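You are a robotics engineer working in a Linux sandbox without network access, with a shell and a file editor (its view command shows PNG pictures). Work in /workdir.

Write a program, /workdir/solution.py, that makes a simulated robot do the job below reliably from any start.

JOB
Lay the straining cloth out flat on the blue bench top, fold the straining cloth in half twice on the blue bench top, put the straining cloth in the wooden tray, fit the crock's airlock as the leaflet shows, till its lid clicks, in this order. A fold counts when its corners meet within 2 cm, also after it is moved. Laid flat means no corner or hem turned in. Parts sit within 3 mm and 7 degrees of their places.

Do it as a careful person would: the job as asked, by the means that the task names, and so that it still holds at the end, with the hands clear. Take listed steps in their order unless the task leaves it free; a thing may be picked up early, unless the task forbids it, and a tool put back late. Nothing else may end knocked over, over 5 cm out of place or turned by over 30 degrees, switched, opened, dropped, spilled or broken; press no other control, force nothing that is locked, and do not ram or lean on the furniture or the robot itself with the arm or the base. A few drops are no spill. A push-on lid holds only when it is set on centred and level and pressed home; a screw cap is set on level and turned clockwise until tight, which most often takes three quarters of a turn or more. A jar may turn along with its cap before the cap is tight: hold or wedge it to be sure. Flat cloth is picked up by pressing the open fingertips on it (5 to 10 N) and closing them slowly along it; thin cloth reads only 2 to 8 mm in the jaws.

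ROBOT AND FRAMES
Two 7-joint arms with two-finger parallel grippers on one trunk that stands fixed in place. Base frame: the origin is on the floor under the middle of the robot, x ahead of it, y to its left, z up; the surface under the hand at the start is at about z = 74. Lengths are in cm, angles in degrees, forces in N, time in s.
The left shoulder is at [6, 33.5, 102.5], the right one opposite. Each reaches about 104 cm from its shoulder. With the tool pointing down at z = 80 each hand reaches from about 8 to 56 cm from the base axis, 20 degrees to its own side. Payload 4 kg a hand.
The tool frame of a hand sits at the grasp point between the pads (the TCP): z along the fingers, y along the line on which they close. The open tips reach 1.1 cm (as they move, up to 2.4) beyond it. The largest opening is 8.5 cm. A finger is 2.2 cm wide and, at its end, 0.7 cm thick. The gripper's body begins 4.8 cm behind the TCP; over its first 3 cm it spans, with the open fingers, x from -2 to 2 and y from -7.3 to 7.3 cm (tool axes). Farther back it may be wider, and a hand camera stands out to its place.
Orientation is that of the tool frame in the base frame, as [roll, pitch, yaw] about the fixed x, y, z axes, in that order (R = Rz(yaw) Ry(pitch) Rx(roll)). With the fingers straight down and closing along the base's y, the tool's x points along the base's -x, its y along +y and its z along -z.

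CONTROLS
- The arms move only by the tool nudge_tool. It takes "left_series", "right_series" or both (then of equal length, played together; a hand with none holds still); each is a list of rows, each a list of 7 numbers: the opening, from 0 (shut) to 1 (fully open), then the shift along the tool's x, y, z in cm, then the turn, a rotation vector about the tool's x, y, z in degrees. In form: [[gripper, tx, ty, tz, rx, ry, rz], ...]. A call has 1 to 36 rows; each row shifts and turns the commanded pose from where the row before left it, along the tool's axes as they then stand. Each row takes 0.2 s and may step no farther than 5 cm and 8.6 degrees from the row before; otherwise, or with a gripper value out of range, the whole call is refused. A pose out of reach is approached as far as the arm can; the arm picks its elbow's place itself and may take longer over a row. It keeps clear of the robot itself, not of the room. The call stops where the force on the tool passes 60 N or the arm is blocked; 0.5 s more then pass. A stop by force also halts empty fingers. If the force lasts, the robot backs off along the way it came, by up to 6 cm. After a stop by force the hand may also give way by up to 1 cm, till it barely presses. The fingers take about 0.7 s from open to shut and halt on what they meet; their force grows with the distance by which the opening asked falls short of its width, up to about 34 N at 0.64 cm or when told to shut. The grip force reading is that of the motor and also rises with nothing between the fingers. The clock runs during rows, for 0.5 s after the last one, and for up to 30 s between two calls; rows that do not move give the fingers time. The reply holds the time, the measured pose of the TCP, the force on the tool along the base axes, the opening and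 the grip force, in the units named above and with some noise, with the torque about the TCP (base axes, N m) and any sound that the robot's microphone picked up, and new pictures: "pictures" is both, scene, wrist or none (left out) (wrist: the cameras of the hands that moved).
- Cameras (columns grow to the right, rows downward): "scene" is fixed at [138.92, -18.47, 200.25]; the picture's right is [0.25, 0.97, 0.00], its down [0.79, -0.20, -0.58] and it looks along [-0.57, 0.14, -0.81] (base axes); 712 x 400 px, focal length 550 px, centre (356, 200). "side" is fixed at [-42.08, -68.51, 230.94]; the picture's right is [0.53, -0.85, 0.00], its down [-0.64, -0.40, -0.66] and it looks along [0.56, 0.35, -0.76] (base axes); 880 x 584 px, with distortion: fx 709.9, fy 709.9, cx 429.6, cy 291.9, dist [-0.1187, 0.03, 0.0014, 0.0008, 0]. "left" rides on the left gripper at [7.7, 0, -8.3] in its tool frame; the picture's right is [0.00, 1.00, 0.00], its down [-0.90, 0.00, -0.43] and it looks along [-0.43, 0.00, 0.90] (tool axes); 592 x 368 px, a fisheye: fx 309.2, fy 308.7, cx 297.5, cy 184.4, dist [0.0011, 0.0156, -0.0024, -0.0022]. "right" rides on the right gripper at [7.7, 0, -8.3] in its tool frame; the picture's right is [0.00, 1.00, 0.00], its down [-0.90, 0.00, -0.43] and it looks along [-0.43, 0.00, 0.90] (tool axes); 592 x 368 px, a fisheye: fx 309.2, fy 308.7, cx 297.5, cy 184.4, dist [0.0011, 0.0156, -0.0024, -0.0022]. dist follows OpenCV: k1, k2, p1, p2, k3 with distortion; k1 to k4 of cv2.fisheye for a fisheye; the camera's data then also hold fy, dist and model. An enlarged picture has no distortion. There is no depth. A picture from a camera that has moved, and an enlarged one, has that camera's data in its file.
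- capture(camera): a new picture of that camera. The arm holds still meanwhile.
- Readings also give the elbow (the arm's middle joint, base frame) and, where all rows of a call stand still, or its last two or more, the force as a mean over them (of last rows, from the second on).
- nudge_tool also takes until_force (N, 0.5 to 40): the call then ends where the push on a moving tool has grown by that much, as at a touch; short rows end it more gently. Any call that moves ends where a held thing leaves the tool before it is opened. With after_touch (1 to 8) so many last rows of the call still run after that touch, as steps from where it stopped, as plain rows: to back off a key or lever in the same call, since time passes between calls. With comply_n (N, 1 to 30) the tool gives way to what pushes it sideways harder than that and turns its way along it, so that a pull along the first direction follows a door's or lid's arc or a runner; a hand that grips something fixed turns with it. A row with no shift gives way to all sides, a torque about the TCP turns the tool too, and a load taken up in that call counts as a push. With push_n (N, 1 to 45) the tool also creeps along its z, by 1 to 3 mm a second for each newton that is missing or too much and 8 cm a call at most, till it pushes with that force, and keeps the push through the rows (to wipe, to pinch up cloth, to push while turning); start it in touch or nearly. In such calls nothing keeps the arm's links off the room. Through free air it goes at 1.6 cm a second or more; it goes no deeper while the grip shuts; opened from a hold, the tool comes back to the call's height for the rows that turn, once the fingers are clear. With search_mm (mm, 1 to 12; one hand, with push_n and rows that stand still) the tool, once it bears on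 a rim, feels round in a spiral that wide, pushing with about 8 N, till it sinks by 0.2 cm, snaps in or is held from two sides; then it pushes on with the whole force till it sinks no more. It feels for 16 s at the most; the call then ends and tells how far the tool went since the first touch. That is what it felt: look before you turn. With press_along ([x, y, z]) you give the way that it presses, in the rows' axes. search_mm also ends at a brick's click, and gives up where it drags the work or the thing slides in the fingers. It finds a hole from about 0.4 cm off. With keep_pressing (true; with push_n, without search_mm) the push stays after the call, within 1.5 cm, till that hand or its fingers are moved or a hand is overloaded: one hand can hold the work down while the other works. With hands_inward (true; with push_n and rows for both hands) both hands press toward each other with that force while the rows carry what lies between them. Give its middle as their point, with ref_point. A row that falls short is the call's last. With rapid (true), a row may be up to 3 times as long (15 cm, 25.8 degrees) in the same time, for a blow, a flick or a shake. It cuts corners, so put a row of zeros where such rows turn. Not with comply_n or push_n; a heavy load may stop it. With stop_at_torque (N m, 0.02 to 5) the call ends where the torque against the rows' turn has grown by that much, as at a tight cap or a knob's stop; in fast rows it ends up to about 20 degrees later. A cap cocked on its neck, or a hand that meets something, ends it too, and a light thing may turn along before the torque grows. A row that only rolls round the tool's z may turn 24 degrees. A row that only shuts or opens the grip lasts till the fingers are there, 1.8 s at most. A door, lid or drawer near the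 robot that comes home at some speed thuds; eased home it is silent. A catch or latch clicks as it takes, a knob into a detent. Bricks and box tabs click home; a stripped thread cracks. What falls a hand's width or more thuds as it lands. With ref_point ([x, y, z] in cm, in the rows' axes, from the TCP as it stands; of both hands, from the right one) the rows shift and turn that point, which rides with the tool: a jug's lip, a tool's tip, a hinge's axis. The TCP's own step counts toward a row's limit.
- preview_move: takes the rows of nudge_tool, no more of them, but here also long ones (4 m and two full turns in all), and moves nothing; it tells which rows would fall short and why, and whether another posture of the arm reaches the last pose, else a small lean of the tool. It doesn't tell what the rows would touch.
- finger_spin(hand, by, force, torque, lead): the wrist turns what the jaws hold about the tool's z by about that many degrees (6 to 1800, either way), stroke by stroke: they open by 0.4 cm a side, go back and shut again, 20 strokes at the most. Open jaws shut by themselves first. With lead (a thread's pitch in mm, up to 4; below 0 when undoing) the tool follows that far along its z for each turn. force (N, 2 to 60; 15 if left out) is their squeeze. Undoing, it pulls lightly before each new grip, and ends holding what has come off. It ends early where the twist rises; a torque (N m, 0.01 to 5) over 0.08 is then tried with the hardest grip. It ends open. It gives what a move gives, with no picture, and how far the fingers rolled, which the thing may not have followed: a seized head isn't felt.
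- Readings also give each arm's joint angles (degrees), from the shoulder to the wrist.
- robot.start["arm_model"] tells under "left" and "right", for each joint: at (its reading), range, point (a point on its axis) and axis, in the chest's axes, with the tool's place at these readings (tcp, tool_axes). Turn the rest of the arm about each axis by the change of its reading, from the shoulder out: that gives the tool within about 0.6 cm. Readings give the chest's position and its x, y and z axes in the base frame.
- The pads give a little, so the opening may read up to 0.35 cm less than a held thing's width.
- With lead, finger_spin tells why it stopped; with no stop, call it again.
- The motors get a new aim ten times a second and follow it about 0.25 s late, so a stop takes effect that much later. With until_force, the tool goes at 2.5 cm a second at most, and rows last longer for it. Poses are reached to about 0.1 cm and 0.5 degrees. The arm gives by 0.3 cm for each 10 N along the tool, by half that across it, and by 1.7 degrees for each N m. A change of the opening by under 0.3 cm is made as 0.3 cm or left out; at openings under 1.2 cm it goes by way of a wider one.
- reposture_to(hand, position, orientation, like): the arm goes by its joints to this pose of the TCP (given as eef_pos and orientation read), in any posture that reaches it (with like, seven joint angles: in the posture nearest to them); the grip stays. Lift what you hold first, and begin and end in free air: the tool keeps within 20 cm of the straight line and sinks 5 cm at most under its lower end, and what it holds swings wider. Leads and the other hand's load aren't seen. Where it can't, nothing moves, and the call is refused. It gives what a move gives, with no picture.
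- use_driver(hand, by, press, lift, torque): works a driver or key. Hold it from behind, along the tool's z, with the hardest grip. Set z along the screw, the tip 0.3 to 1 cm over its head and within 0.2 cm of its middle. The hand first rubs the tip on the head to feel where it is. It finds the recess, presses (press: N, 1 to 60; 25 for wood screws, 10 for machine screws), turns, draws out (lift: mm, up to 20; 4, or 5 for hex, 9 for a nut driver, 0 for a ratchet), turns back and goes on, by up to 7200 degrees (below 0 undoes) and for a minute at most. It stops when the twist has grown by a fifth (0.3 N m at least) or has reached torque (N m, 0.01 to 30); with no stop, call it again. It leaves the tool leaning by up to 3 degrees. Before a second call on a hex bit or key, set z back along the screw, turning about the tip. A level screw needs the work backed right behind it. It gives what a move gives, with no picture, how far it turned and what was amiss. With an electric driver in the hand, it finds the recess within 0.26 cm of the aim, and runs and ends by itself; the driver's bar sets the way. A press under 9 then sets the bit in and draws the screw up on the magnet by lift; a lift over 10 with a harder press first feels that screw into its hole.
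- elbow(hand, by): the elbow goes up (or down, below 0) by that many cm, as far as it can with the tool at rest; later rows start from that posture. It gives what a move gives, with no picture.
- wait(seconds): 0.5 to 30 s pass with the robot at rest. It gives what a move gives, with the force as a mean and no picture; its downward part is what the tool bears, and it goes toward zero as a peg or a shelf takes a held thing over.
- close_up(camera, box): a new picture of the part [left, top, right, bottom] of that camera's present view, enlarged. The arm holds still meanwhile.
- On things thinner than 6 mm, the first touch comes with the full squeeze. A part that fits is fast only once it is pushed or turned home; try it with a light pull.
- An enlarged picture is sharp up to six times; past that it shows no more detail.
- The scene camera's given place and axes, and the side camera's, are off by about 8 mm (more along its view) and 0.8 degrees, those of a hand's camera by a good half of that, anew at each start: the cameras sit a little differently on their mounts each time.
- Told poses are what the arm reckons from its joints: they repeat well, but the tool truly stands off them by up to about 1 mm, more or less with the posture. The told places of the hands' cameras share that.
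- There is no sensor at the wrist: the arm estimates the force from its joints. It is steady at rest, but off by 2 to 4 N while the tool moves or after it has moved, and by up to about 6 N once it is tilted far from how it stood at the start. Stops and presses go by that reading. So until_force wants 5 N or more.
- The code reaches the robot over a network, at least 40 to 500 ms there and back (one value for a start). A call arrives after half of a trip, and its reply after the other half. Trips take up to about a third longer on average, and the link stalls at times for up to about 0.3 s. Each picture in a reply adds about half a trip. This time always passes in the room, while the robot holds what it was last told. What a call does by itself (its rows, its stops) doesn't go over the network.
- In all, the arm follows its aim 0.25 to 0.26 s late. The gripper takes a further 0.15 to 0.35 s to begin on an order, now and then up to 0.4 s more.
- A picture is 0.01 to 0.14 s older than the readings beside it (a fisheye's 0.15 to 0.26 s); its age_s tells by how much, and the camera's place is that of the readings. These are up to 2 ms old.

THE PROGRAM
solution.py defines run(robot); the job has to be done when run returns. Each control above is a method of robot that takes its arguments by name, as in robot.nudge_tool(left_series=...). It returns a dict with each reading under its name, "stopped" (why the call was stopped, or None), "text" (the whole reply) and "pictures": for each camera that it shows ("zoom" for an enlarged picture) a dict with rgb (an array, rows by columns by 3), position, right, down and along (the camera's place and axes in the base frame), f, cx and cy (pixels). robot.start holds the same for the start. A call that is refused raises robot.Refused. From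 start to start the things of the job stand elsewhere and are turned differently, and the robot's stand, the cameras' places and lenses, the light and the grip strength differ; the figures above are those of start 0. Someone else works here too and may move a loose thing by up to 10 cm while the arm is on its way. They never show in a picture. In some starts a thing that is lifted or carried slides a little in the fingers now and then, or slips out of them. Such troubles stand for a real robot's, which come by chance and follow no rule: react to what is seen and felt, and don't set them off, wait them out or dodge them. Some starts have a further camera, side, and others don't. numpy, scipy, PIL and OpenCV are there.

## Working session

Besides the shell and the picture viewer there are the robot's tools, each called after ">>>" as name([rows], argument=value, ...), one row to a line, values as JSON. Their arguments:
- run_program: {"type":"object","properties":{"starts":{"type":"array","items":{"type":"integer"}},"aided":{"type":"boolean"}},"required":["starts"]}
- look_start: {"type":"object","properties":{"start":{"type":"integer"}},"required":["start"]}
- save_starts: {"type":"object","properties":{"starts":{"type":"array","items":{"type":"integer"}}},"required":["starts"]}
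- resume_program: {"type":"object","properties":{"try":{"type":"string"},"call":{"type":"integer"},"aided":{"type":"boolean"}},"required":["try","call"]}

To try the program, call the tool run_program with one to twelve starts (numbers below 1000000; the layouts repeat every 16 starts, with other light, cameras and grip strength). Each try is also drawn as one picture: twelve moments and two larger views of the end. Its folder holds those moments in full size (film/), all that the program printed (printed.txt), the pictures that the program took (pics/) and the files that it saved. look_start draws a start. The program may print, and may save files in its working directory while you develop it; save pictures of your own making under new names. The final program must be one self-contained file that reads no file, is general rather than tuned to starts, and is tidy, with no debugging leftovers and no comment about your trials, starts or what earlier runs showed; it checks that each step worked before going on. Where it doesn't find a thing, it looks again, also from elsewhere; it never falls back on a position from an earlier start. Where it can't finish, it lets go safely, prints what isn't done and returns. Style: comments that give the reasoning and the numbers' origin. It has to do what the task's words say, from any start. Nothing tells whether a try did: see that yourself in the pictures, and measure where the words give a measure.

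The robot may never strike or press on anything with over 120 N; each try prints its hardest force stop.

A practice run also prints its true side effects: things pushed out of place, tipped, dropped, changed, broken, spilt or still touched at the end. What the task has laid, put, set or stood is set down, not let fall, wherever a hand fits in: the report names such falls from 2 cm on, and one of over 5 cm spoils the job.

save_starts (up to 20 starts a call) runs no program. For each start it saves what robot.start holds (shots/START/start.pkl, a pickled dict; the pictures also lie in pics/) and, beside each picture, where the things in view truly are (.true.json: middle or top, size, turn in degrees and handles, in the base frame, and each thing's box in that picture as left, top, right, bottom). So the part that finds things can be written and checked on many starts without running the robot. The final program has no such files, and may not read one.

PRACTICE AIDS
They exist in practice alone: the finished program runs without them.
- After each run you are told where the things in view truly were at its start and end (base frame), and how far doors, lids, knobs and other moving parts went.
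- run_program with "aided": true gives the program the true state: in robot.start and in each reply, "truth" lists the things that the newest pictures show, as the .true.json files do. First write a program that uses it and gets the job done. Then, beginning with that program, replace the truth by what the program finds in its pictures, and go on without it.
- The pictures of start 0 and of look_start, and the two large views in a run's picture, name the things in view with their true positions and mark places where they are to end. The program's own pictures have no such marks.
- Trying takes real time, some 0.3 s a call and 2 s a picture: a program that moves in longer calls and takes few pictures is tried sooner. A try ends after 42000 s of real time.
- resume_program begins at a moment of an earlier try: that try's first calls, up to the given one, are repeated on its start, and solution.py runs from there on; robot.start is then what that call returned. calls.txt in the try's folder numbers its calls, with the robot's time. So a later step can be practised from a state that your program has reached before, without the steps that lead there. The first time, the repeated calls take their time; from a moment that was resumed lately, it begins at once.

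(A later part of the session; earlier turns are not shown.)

View /workdir/v/a.png

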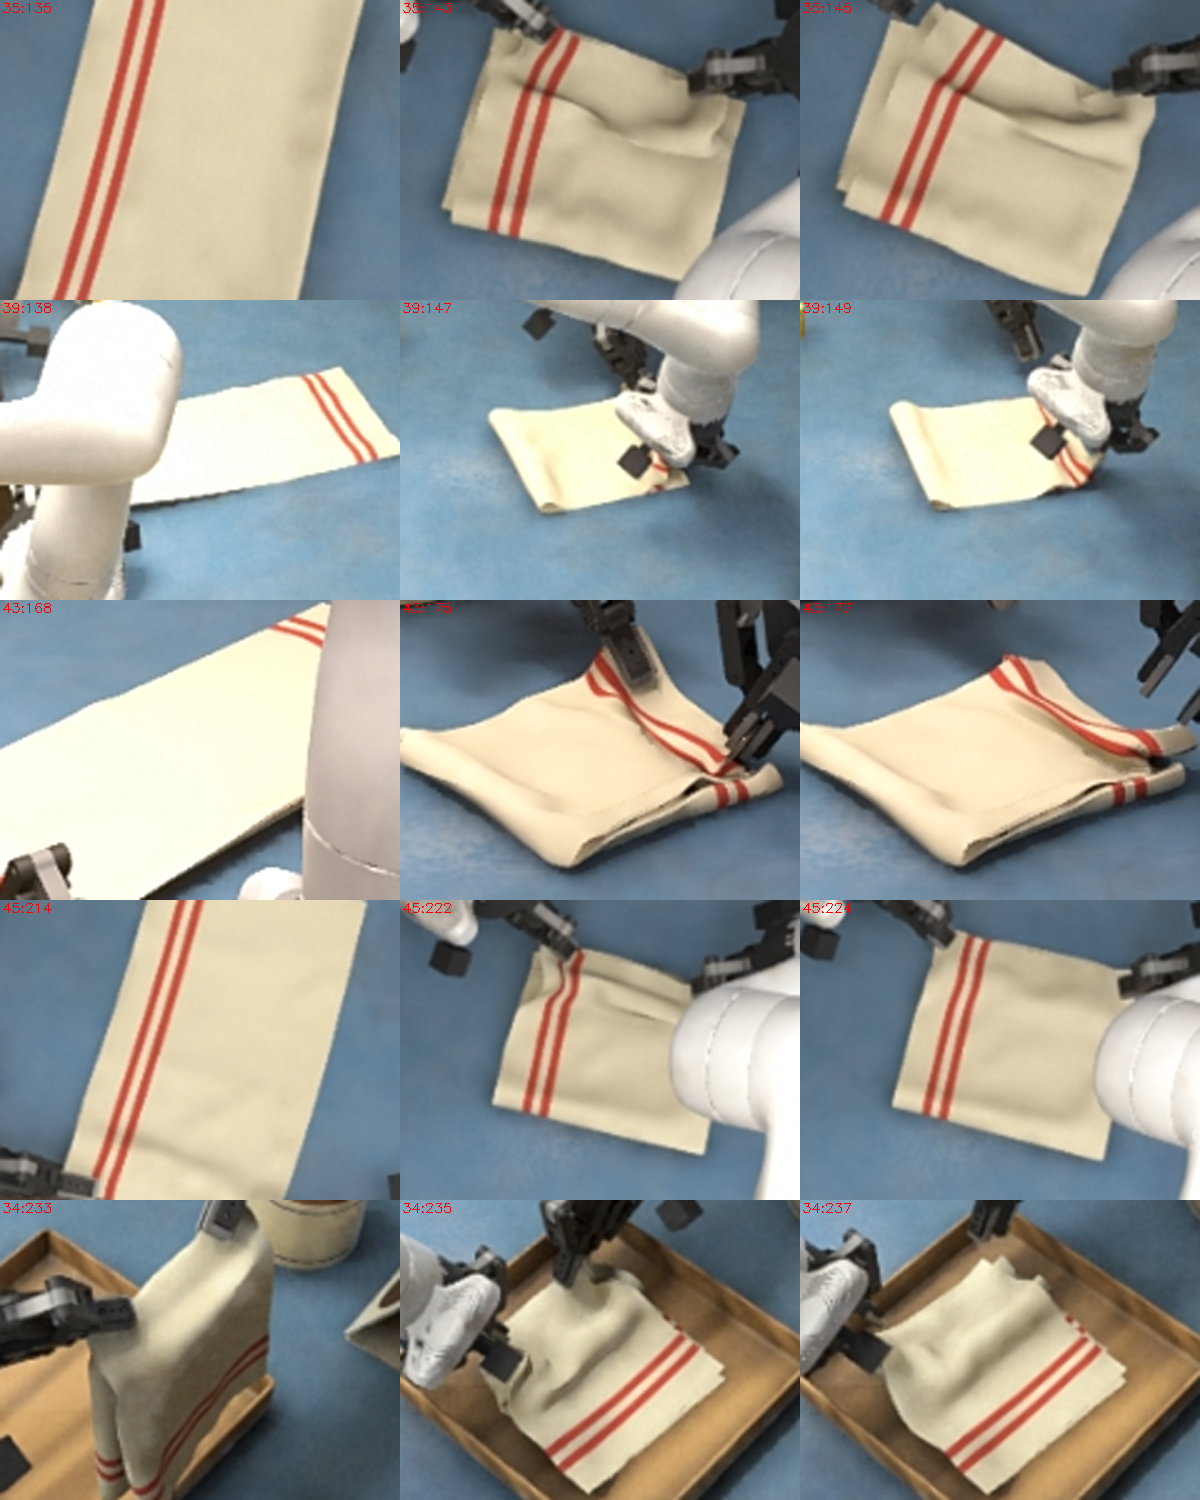

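```bash
cd /workdir; ls; wc -l src/*; cat src/h_cloth.py
```

```text
__pycache__
chk.py
cm.py
dev
dv.py
e1.py
e2.py
e3.py
ed.py
ikfit.py
kin.py
lg.sh
log.txt
mk.sh
mock.py
mock2.py
mont.py
pics
r.sh
runs
shots
show.py
sl.py
solution.py
src
src_015
src_016
src_017
st.py
start0
sum7.py
t1.py
t10.py
t11.py
t12.py
t13.py
t14.py
t15.py
t16.py
t17.py
t18.py
t19.py
t2.py
t20.py
t3.py
t4.py
t5.py
t6.py
t7.py
t8.py
t9.py
v
   233 src/a_geom.py
   160 src/b_arms.py
   197 src/c_see.py
   144 src/d_find.py
    44 src/e_circle.py
   133 src/f_cloth_see.py
   142 src/g_site.py
   519 src/h_cloth.py
   369 src/i_airlock.py
    46 src/j_run.py
  1987 total
# -------------------------------------------------------------------------------------- handling the cloth

# A pinch from above crumples what it takes, so it serves only to open the heap. For the rest the cloth is slid
# over the bench's edge and taken by its faces, the fingers pointing along that edge.
PINCH = 5.0                             # opening that gathers enough cloth to hold
OVERHANG = 2.0                          # most of a finger's width; more than that droops and gets creased
BEFORE_EDGE = FINGER_HALF + 0.3         # from the bench's edge to the middle of the fingers
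BITE = 2.5                              # how far the fingertips reach in from the cloth's side
LOW_DIP, HIGH_DIP = 22, 58              # of the fingers: beside the bench, and with the hand's body over it
TOE = 7                                 # keeps the hand's body clear of the bench's edge
LAYER = 0.2                             # the cloth's thickness
ROLLED = -162                           # the held edge turned over, as far as the last joint allows

Pinch = namedtuple('Pinch', 'cost xy azimuth way inward')


def face_approach(hand, xy):
    """From above to beside the cloth. Tipping over far from the body leads the wrist round its limits."""
    x, y = xy
    s = SIDE[hand]
    return [dipped(hand, lambda dip: tip_at(tip, sideways(hand, dip, 0, toe), 6.5), dip) for tip, dip, toe in (
        ((58, y + 14 * s, 99), 48, 0), ((55, y + 4 * s, 96), 27, 0), ((max(46, x + 6), y + 4 * s, 93), LOW_DIP, 0),
        ((max(38, x + 2), y + 3.5 * s, TOP + 14), LOW_DIP, -2), ((x - 1.3, y + 3 * s, TOP + 8), LOW_DIP, -4),
        ((x - 1.3, y + 3 * s, TOP + 3), LOW_DIP, 2), ((x - 1, y + 3 * s, TOP - 0.4), LOW_DIP, TOE))]


def face_closing(hand, xy):
    """In over the corner and shut. The hand gives way meanwhile, so the lower fingertip rises straight up."""
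    R, dip = sideways(hand, LOW_DIP, 0, TOE), math.radians(LOW_DIP)
    gaps = [6.5, 5.2, 4.0, 2.9, 1.8, 0.9, 0]

    def place(gap):
        inward = gap / 2 * math.sin(dip) + (TIP - tip_length(gap)) * math.cos(dip)
        return np.r_[xy + inward * unit(R[:2, 2]), TOP + 0.2 - 0.09 * gap]

    # The fingers follow an order about a row later than the arm.
    return ([tip_at(place(6.5), R, 6.5, 4)] + [tip_at(place(was), R, gap) for was, gap in zip(gaps, gaps[1:] + [0])]
            + [Way(rows=2)])


def face_hold(hand, xy, height, dip, roll, toe=0):
    tip = np.r_[xy, TOP + height]
    return dipped(hand, lambda dip: above(xy, height, within_reach(hand, tip, sideways(hand, dip, roll, toe), AHEAD)),
                  dip)


def face_release(hand, way):
    """Open with the lower finger staying where it is, and draw that finger out from under the cloth."""
    opened, out = way.p + way.R[:, 1] * np.sign(way.R[2, 1]), LEFT * SIDE[hand]
    return [Way(opened + out * aside + UP * up, way.R, 2.0, rows)
            for aside, up, rows in ((0, 0, 3), (0, 0, 2), (2.5, 0.9, 4), (3.2, 4, 1))]


def smoothing(hand, way, layers):
    """A corner that was held keeps a curl. Shut fingers stroke it outward, just clear of the flat cloth."""
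    outward = np.array([1, SIDE[hand]])
    corner = (way.p + TIP * way.R[:, 2])[:2] + outward * (OVERHANG - BEFORE_EDGE, BITE)
    return [touching(corner - outward * inside, layers * LAYER + height, way.R)._replace(rows=rows)
            for inside, height, rows in ((3, 3.5, 3), (3, 0.5, 2), (1.5, 0.25, 2), (0, 0.15, 3), (-0.5, 3, 1))]


def fold_ways(hand, start, end, layers=1):
    """An arch a little inside the half circle, so the cloth is never taut; the hand rolls over with the edge."""
    arch = [(-0.96, 0.22), (-0.7, 0.56), (-0.35, 0.82), (0, 0.93), (0.35, 0.82), (0.7, 0.52), (0.92, 0.25), (1, 0.1)]
    ways = [face_hold(hand, start + (end - start) * (1 + along) / 2, height * distance(start, end) / 2,
                      np.interp(k, [0.4, 0.9], [LOW_DIP, HIGH_DIP]), max(ROLLED, -198 * k), TOE * (1 - 2 * k))
            for k, (along, height) in zip(np.arange(1, 9) / 8, arch)]
    return ways + [above(end, 0.3 + layers * LAYER, ways[-1].R)]


def draw_places(depth=LENGTH):
    """Drawing the cloth up over the bench's edge strokes it out. x from that edge and height of the grips, in two
    stages: hanging free and lowered in front of the bench, then drawn in until the tail lies 1 cm inside the edge.
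    """
    return [(-3.2, 39), (-3.2, 14)], [(3, 4.5), (20, 4), (depth - 0.2, 4), (depth + 0.8, 2.5), (depth + 0.8, 0.4)]


def pinch_choices(hand, cloth, target, closing, posts, turn=0.0):
    """Ways to pinch as near to target as both fingers land on cloth, if possible along closing; best first.

    turn is how far the cloth will be turned afterward.
    """
    spots, choices = target + grid(7, 0.35), []
    for azimuth in range(-90, 91, 15):
        wide, along = heading(azimuth), heading(azimuth + 90)
        feet = np.array([s * (PINCH / 2 + 0.6) * along + k * wide for s in (1, 0, -1) for k in (-0.7, 0.7)])
        off = distance(spots, target) + 20 * (1 - cloth.plan.at(cloth.mask, spots[:, None] + feet).min(1))
        xy = spots[off.argmin()]
        for lean in (-15, 0, 15, 25, 35, 45):
            way = touching(xy, 0, downward(azimuth, lean), PINCH)
            cost = (off.min() + 2.5 * abs(wide @ closing) + 0.02 * abs(lean - 10) + 0.004 * abs(azimuth + turn)
                    + 3 * strain(hand, way) + 2 * max(0, 1.5 - clearance(way, posts)))
            choices.append(Pinch(cost, xy, azimuth, way, along * np.sign(along @ (cloth.centre - xy))))
    return sorted(choices, key=lambda choice: choice.cost)[:30]


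def pinch_pair(cloth, targets, posts):
    """Cost and pinches of the best way to take hold at two targets, each a place and a direction of closing."""
    turn = wrap(90 - angle_of(targets[0][0] - targets[1][0]))
    lefts, rights = (pinch_choices(hand, cloth, *target, posts, turn) for hand, target in zip(HANDS, targets))
    best, right_arms = (np.inf, None), [arm_balls('right', right.way) for right in rights]
    for left in lefts:
        left_arm = arm_balls('left', left.way)
        for right, right_arm in zip(rights, right_arms):
            if left.cost + right.cost < best[0]:
                room = arms_apart(left_arm, right_arm)
                cost = left.cost + right.cost + 2 * max(0, 4 - room)
                if room > 1.5 and cost < best[0]:
                    best = (cost, {'left': left, 'right': right})
    return best


class ClothWork:
    """Laying flat, folding and putting away, all done in one lane of the bench."""

    def __init__(self, site):
        self.site, self.arms, self.edge = site, site.arms, site.bench.edge
        self.lane = None
        self.choose_lane(LENGTH, WIDTH)

    def choose_lane(self, depth, width):
        """y of the lane: as far left, for the left arm's reach, as leaves that hand room by the small things."""
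        middle, posts = (self.site.bench.left + self.site.bench.right) / 2, posts_of(self.site.things)

        def room(lane):
            start = np.array([self.edge - BEFORE_EDGE, lane + width / 2 - BITE + 1])
            draw = [face_hold('left', start + (depth + 2.2 - x, 0), 0.4, HIGH_DIP, ROLLED, -TOE)
                    for x in (0, 3.5, 9, 15, 21, 27)]
            ways = (face_approach('left', start) + fold_ways('left', start, start + (depth - 1.2, 0)) + draw
                    + face_release('left', draw[0]) + face_release('left', draw[1]))
            return min(1.5, min(clearance(way, posts) for way in ways))

        # Farther right, the other hand would meet the tray at the far end of a cloth that lies lengthwise.
        self.lane = max(middle - np.arange(13, 21 if depth == LENGTH else 24), key=room)

    def both(self, ways, hands=HANDS):
        return {hand: ways(hand) for hand in hands}

    def down(self, hands):
        return unit(np.mean([-self.arms.R[hand][2] for hand in hands], 0)).tolist()

    def holders(self):
        return [hand for hand in HANDS if self.arms.opening[hand] == 0 and self.arms.gap(hand) > 0.05]

    def check_hold(self):
        if len(self.holders()) < 2:
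            raise Trouble('a hand does not hold the cloth')

    def width(self):
        return distance(self.arms.tip('left'), self.arms.tip('right'))

    # ---- sliding

    def slide(self, spots, pivot, target, turn):
        """Press the cloth with shut fingers at two spots, and move it so that pivot goes to target."""
        arms = self.arms

        def pose(hand, k, height, dip):
            xy = pivot + (target - pivot) * k + spun(spots[hand] - pivot, turn * k)
            R = turned(UP, turn * (k - 0.5)) @ sideways(hand, dip)
            return touching(xy, height, within_reach(hand, np.r_[xy, TOP + height], R))

        dip = max((80, 70, 60),
                  key=lambda dip: min(4, arms_apart(*(arm_balls(hand, pose(hand, 1, 0, dip)) for hand in HANDS))))
        arms.go(self.both(lambda hand: [arms.raised(hand, 95)] + [pose(hand, 0, z, dip) for z in (20, 3)]))
        arms.play(self.both(lambda hand: [pose(hand, 0, 0.7, dip)]), 1.1)
        steps = np.linspace(0, 1, int(abs(turn) / 5) + 2)[1:]
        # The force reading is off by up to 4 N, and with less than 3 N the fingers slip on the cloth.
        stopped = arms.play(self.both(lambda hand: [Way(rows=8)] + [pose(hand, k, 0.7, dip) for k in steps] + [Way()]),
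                            1.5, push_n=8, press_along=self.down(HANDS))
        apart = unit(arms.p['left'] - arms.p['right'])
        arms.play(self.both(lambda hand: [arms.shifted(hand, 1.5 * UP),
                                          arms.shifted(hand, 6 * UP + 2 * SIDE[hand] * apart)]))
        self.site.cloth_y += target[1] - pivot[1]
        peek('slid')  #DEV
        if stopped:
            raise Trouble('sliding the cloth was stopped')

    def quarter_turn(self, outline):
        """Turn the folded cloth to the left. Each hand presses near the side that goes ahead, so nothing buckles."""
        middle, (depth, width) = outline.corners.mean(0), outline.size
        self.choose_lane(width, depth)
        spots = self.both(lambda hand: middle + SIDE[hand] * spun((5 - depth / 2, width / 2 - 5), outline.angle))
        self.slide(spots, middle, np.array([self.edge + 3 + width / 2, self.lane]), 90 - outline.angle)
        return self.see(outline.size[::-1])

    def slide_to_edge(self, outline):
        """Make the near side overhang, each hand leading with the side that goes ahead."""
        near, angle = outline.corners[:2].mean(0), angle_of(outline.corners[0] - outline.corners[1]) - 90
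        target = np.array([self.edge - OVERHANG, np.clip(near[1], self.lane - 2, self.lane)])
        spots = {}
        for hand, corner, gap in zip(HANDS, outline.corners, outline.gaps[::-1]):
            along = 6.5 if corner[0] > target[0] - 0.9 else max(6.5, outline.size[0] - gap - 6.5)
            spots[hand] = corner + spun((along, -4.5 * SIDE[hand]), angle)
        self.slide(spots, near, target, -angle)

    def see(self, size):
        """The outline of the cloth, which has to be a rectangle of this size."""
        cloth = self.site.see_cloth()
        outline = cloth.outline([size])
        note(cloth, outline)  #DEV
        if outline.spill > 3 or outline.gaps[2:].max() > 3:
            raise Trouble('the cloth has lost its shape')
        return outline

    def see_again(self, earlier, flat):
        """What overhangs droops out of sight, so a flat cloth's near corners are reckoned from its far ones."""
        if not flat:
            cloth = self.site.see_cloth()
            note(cloth, cloth.front(earlier.size[0]))  #DEV
            return cloth.front(earlier.size[0])
        outline = self.see(earlier.size)
        outline.corners[:2, 0] = outline.corners[:1:-1, 0] - sides_of(earlier)[::-2] * heading(outline.angle)[0]
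        return outline

    def at_edge(self, outline, flat=True):
        """Slide the cloth until it is seen to overhang as it should. Returns the outline there."""
        self.choose_lane(*outline.size)
        for _ in range(5):
            x, y = outline.corners[:2].T
            if abs(self.edge - OVERHANG - x).max() < (0.7 if flat else 1) and -4 < y.mean() - self.lane < 2:
                return outline
            self.slide_to_edge(outline)
            outline = self.see_again(outline, flat)
        raise Trouble("the cloth would not slide to the bench's edge")

    # ---- taking hold and letting go

    def take_corners(self, outline, slack, flat=True):
        """Take the near corners by their faces. Returns the outline at that time and where the fingertips belong.

        Shutting draws the cloth taut, the more the thicker it is, so each hand then has to give some slack.
        """
        arms = self.arms
        for _ in range(3):
            outline = self.at_edge(outline, flat)
            tips = {hand: np.array([self.edge - BEFORE_EDGE, corner[1] - BITE * SIDE[hand]])
                    for hand, corner in zip(HANDS, outline.corners)}
            approach = self.both(lambda hand: face_approach(hand, tips[hand]))
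            arms.go(self.both(lambda hand: [arms.raised(hand, 98), approach[hand][0]]), 4.8, 1.5)
            arms.lift_elbow('right', 25)
            arms.lift_elbow('left', 8)
            arms.go_warily(self.both(lambda hand: approach[hand][1:5]), 4.5)
            arms.go(self.both(lambda hand: approach[hand][5:]), 4.5, 0.35)
            stopped = arms.play(self.both(lambda hand: face_closing(hand, tips[hand])), 1.5)
            if not stopped:
                arms.squeeze(HANDS)
            peek('faced')  #DEV
            if not stopped and len(self.holders()) == 2:
                return outline, self.both(lambda hand: tips[hand] - (0, slack * SIDE[hand]))
            print('The fingers missed a corner.')
            arms.play(self.both(lambda hand: [Way(gap=6.5)] + approach[hand][::-1]), 3)
            outline = self.see_again(outline, flat)
        raise Trouble('the corners could not be taken')

    def let_go_of_faces(self, layers=None):
        """If told how many layers lie there, smooth the corners too."""
        arms = self.arms
        held = self.both(lambda hand: Way(arms.p[hand], arms.R[hand]))
        peek('down')  #DEV
        arms.play(self.both(lambda hand: face_release(hand, held[hand])))
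        peek('free')  #DEV
        if layers:
            arms.play(self.both(lambda hand: smoothing(hand, held[hand], layers)))
        self.site.cloth_y = (arms.tip('left')[1] + arms.tip('right')[1]) / 2

        def clear(hand):
            tip = arms.tip(hand) + 10 * UP + 2 * SIDE[hand] * LEFT
            return [eased(hand, tip_at(tip, within_reach(hand, tip, held[hand].R)))]

        arms.play(self.both(clear))
        arms.rest()

    def pinch(self, pinches):
        """Press with 7 N and shut slowly, the inner finger staying put, so that only the rim is drawn in."""
        arms = self.arms

        def pose(hand, height, attempt=0):
            return touching(pinches[hand].xy + 0.7 * attempt * pinches[hand].inward, height, pinches[hand].way.R, PINCH)

        def high(hand):
            xy = pinches[hand].xy
            return above(xy, 22, within_reach(hand, np.r_[xy, TOP + 22], pinches[hand].way.R), PINCH)

        def stroke(hand):
            inward, fingers = np.r_[pinches[hand].inward, 0], arms.R[hand][:, 2]
            return [Way(rows=4)] + [
                arms.shifted(hand, inward * (PINCH - gap) / 2 - fingers * (tip_length(gap) - tip_length(PINCH)), gap)
                for gap in np.linspace(PINCH, 0, 9)[1:]] + [Way(rows=2)]

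        empty = list(pinches)
        arms.go(self.both(lambda hand: [arms.raised(hand, 98), high(hand), pose(hand, 10)], empty))
        for attempt in range(3):
            arms.play(self.both(lambda hand: [pose(hand, 2.5, attempt)], empty), 3)
            arms.play(self.both(lambda hand: [pose(hand, 0.45, attempt)], empty), 1.1)
            arms.play(self.both(stroke, empty), push_n=7 + attempt, press_along=self.down(empty))
            arms.play(self.both(lambda hand: [arms.shifted(hand, 0.25 * UP)], empty))
            arms.squeeze(empty)
            empty = [hand for hand in empty if arms.gap(hand) < 0.18]       # two layers read 0.24 or more
            if not empty:
                return
            arms.play(self.both(lambda hand: [Way(gap=3), arms.shifted(hand, 2 * UP, PINCH)], empty))
        self.let_go(pinches)
        raise Trouble('the pinch took no cloth')

    def let_go(self, hands):
        """Open outward, so that the inner finger doesn't push the cloth, and rise."""
        arms = self.arms
        arms.play(self.both(lambda hand: [arms.shifted(hand, 1.7 * SIDE[hand] * LEFT + z * UP, 3.4, rows)
                                          for z, rows in ((0, 3), (0, 1), (2, 2), (6, 1))], hands))

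    def carried(self, hand, x, height, width, azimuth=0.0):
        xy = np.array([self.edge + x, self.lane + SIDE[hand] * width / 2])
        R = sideways(hand, 80, -SIDE[hand] * azimuth)
        return above(xy, height, within_reach(hand, np.r_[xy, TOP + height], R))

    def lay_down(self):
        """Lift whatever is held clear, and lay it down along the lane. This also gives a heap a new shape."""
        arms, hands = self.arms, self.holders()
        idle = [hand for hand in HANDS if hand not in hands]
        if idle:
            arms.play(self.both(lambda hand: [Way(gap=3.4), arms.shifted(hand, 4 * SIDE[hand] * LEFT + 3 * UP)], idle))
            arms.rest(idle)
        if hands:
            width = min(self.width(), 24) if len(hands) == 2 else 8
            x = min(14, np.mean([arms.tip(hand)[0] for hand in hands]) - self.edge)
            for stage in ([(x, 46)], [(14, 46), (22, 20), (32, 3)]):
                arms.play(self.both(lambda hand: [self.carried(hand, *place, width) for place in stage], hands), 3)
            self.let_go(hands)
            self.site.cloth_y = self.lane
            arms.rest()

    # ---- laying flat

    def pinch_pass(self, pinches):
        """Pinch with both hands, stretch the cloth between them and draw it over the edge."""
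        arms = self.arms
        self.choose_lane(LENGTH, WIDTH)
        self.pinch(pinches)
        left, right = (pinches[hand].xy for hand in HANDS)
        width, x = np.clip(self.width(), 13, 24), (left[0] + right[0]) / 2 - self.edge
        turn = wrap(90 - angle_of(left - right))

        def pose(hand, x, height):
            untwisted = pinches[hand].azimuth + turn        # more than a quarter turn from there rolls the side in
            return self.carried(hand, x, height, width, np.clip(0, untwisted - 90, untwisted + 90))

        arms.go(self.both(lambda hand: [arms.shifted(hand, 5 * UP), pose(hand, x / 2 + 5, 24), pose(hand, 10, 39)]),
                4, 0.8)
        self.check_hold()
        apart = LEFT * (33 - width) / 2
        arms.play(self.both(lambda hand: [arms.shifted(hand, SIDE[hand] * apart)]), 0.5, until_force=6)
        width = self.width() - 0.8
        arms.squeeze(HANDS)
        self.check_hold()
        peek('taut')  #DEV
        for stage, step in zip(draw_places(), (3.5, 2.5)):
            arms.go(self.both(lambda hand: [pose(hand, *place) for place in stage]), step, 1)
            self.check_hold()
        self.let_go(HANDS)
        self.site.cloth_y = self.lane

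    def face_pass(self, front):
        """Take the near corners by their faces and draw the cloth over the edge."""
        arms = self.arms
        tips = self.take_corners(front, 0.2, flat=False)[1]
        half, (hang, draw) = (tips['left'][1] - tips['right'][1]) / 2, draw_places(front.size[0])

        def pose(hand, x, height, dip, roll):
            y = np.interp(height, [22, 39], [self.lane, max(self.lane, -20)])   # high up, the right wrist needs that
            return face_hold(hand, np.array([self.edge + x, y + half * SIDE[hand]]), height, dip, roll, -TOE)

        lift = [(0, 7, LOW_DIP, -20), (1, 14, 24, -45), (2, 22, 26, -70), (-1, 31, 28, -90)]
        arms.go_warily(self.both(lambda hand: [pose(hand, *place) for place in lift]), 2.5)
        self.check_hold()
        arms.go_warily(self.both(lambda hand: [pose(hand, *place, 30, -90) for place in hang]), 3.5)
        self.check_hold()
        arms.go(self.both(lambda hand: [pose(hand, *place, HIGH_DIP, ROLLED) for place in draw]), 2.5, 1)
        self.check_hold()
        self.let_go_of_faces(layers=1)

    def reshuffle(self, cloth):
        """Lift the cloth by the point that sticks out most, which is likely to be a corner."""
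        target = cloth.rim[distance(cloth.rim, cloth.centre).argmax()]
        best = self.both(lambda hand: pinch_choices(hand, cloth, target, unit(target - cloth.centre),
                                                    self.site.posts())[0])
        hand = min(HANDS, key=lambda hand: best[hand].cost)
        self.arms.rest()
        self.pinch({hand: best[hand]})
        self.arms.play({hand: [self.arms.shifted(hand, 5 * UP)]})
        self.lay_down()

    def best_side(self, cloth, outline, tried):
        """The side that is most nearly all there, and pinches at its ends. The far one was held last: least likely."""
        posts, options = self.site.posts(), []
        if outline is None:                             # too crumpled to show its shape, but stripes mark the hems
            ends = cloth.hem_ends()
            if ends:
                options.append((*pinch_pair(cloth, [(end, across(run)) for end, run in ends], posts), 'hem'))
        else:
            for side, ends in {'near': [0, 1], 'right': [1, 2], 'left': [3, 0], 'far': [3, 2]}.items():
                cost, pinches = pinch_pair(cloth, [(outline.tips[k], unit(outline.corners[k] - cloth.centre))
                                                   for k in ends], posts)
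                missing = distance(*outline.corners[ends]) - distance(*outline.tips[ends])
                cost = missing + 0.2 * outline.gaps[ends].sum() + cost / 3 + 3 * tried.count(side) + 4 * (side == 'far')
                options.append((cost, pinches, side))
        print('SIDES', [(side, round(float(cost), 1)) for cost, _, side in options])  #DEV
        _, pinches, side = min(options, key=lambda option: option[0], default=(0, None, None))
        return side, pinches

    def lay_flat(self):
        """Returns the outline once all four corners show and every side has its length.

        A pass straightens the side that hangs down, but not one beside it that is turned in. Pinches keep turning
        sides in, so the faces are taken whenever the near side is straight, even if that holds such a flap fast:
        the next pass, by another side, then lets it hang.
        """
        best, moves, since = 0, [], 0                   # since counts the moves when the cloth last got more open
        for _ in range(20):
            cloth = self.site.see_cloth()
            outline = cloth.outline(WHOLE) if cloth.open >= 0.45 else None
            note(cloth, outline)  #DEV
            if cloth.open > best + 0.03:
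                best, since = cloth.open, len(moves)
            # Clean corners read within 0.5 cm of the rectangle's, turned ones 1.3 or more. Between lie those
            # that keep a curl, and these have to do once further passes haven't taken it out.
            allowed = min(1.2, 0.8 + 0.2 * moves[since:].count('faces'))
            if outline and outline.spill < 2 and max(*outline.gaps, *np.tile(outline.size[::-1], 2)
                                                     - sides_of(outline) - 0.4) <= allowed:
                return outline
            front = cloth.front(outline.size[0]) if cloth.open > 0.55 else None
            print('FRONT', front and (front.angle, front.size, front.gaps), moves)  #DEV
            repeats = 3 if front and front.size[1] > outline.size[1] - 2 else 1
            try:
                if len(moves) - since > 6:
                    best = 0
                    self.reshuffle(cloth)
                elif (front and front.gaps[:2].max() < 1.7 and front.size[1] > 23
                      and moves[-repeats:] != ['faces'] * repeats):
                    moves.append('faces')
                    self.face_pass(front)
                else:
                    side, pinches = self.best_side(cloth, outline, moves[since:])
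                    moves.append(side)
                    if pinches:
                        self.pinch_pass(pinches)
                    else:
                        self.reshuffle(cloth)
            except Trouble as trouble:
                print('Laying the cloth flat:', trouble)
                self.lay_down()
        raise Trouble('the cloth would not lie flat')

    # ---- folding and putting away

    def fold(self, outline, layers):
        """Fold the near side of so many layers onto the far one. Returns the new outline."""
        outline, tips = self.take_corners(outline, 0.1 + 0.3 * layers)
        ends = {}
        for hand, near, far in zip(HANDS, outline.corners[:2], outline.corners[:1:-1]):
            along, aside = spun(tips[hand] - near, -outline.angle)
            ends[hand] = far + spun((-along, aside), outline.angle)
        ways = self.both(lambda hand: fold_ways(hand, tips[hand], ends[hand], layers))
        self.arms.go_warily(self.both(lambda hand: ways[hand][:4]), 2.5)
        self.check_hold()
        self.arms.go(self.both(lambda hand: ways[hand][4:]), 2, 0.7)
        self.check_hold()
        self.let_go_of_faces(2 * layers)
        folded = self.see(outline.size * (0.5, 1))
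        # Corners that miss each other by d make the whole wider by d, or deeper by half of it. The bend takes 1 cm.
        misses = sides_of(folded) * (1, 2, 1, 2) + (0, 1, 0, 1) - sides_of(outline)
        print('MISSES', misses)  #DEV
        if misses.max() > 2.2:
            raise Trouble('the corners of the fold do not meet')
        return folded

    def fold_twice(self, outline):
        return self.fold(self.quarter_turn(self.fold(outline, 1)), 2)

    def put_in_tray(self, packet):
        """Fetch the tray behind the packet, lift that by its fold and lay it in, far side first."""
        site, arms = self.site, self.arms
        depth = packet.size[0]
        packet = self.at_edge(packet)
        site.move_tray((self.edge - OVERHANG + depth + 3 + TRAY_SIDE / 2, self.lane + 2), 0)
        tips = self.take_corners(packet, 0.6)[1]
        tray, half = site.tray, (tips['left'][1] - tips['right'][1]) / 2
        length = depth - (OVERHANG - BEFORE_EDGE)       # from the grips to the far side

        def over_tray(hand, x, height, dip, roll):
            xy = tray.centre + spun((x, half * SIDE[hand]), tray.angle)
            return face_hold(hand, xy, TRAY_FLOOR - TOP + height, dip, roll)

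        first = depth / 2 + 0.9                         # the far side is dragged back by the 0.9 cm
        lay = [(first - (length + 0.9) * k, (length + 1) * (1 - k) + math.sin(math.pi * k) + 0.7 * k,
                np.interp(k, [0.2, 0.9], [30, 62]), -70 * (1 - k)) for k in np.linspace(0, 1, 6)]
        lift = [(1, 6, LOW_DIP, -25, TOE), (3.5, length / 2 + 6, 26, -50, TOE / 2), (6, length + 6, 30, -70)]
        arms.go_warily(self.both(lambda hand: [face_hold(hand, tips[hand] + (x, 0), *rest) for x, *rest in lift]), 2)
        self.check_hold()
        arms.go(self.both(lambda hand: [over_tray(hand, first, length + 6, 30, -70), Way(rows=3)]), 2, 1.2)
        self.check_hold()
        peek('over')  #DEV
        arms.go(self.both(lambda hand: [over_tray(hand, *place) for place in lay]), 1.5, 1.2)
        self.let_go_of_faces()
        self.check_in_tray(packet.size)

    def check_in_tray(self, size):
        self.site.see_tray()
        tray = self.site.tray
        picture = self.site.eyes.enlarged('right', np.r_[tray.centre, TRAY_FLOOR], 16)
        plan = Plan(picture, tray.centre, 16, TRAY_FLOOR + 0.6)
        mask = cloth_mask(plan, abs(spun(plan.points - tray.centre, -tray.angle)).max(2) < TRAY_SIDE / 2)
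        cloth = None if mask is None else Cloth(plan, mask)
        outline = cloth and cloth.outline([size])
        note(cloth, outline)  #DEV
        if not outline or outline.spill > 2.5 or outline.gaps.max() > 2.5:
            raise Trouble('the cloth does not lie folded in the tray')
```

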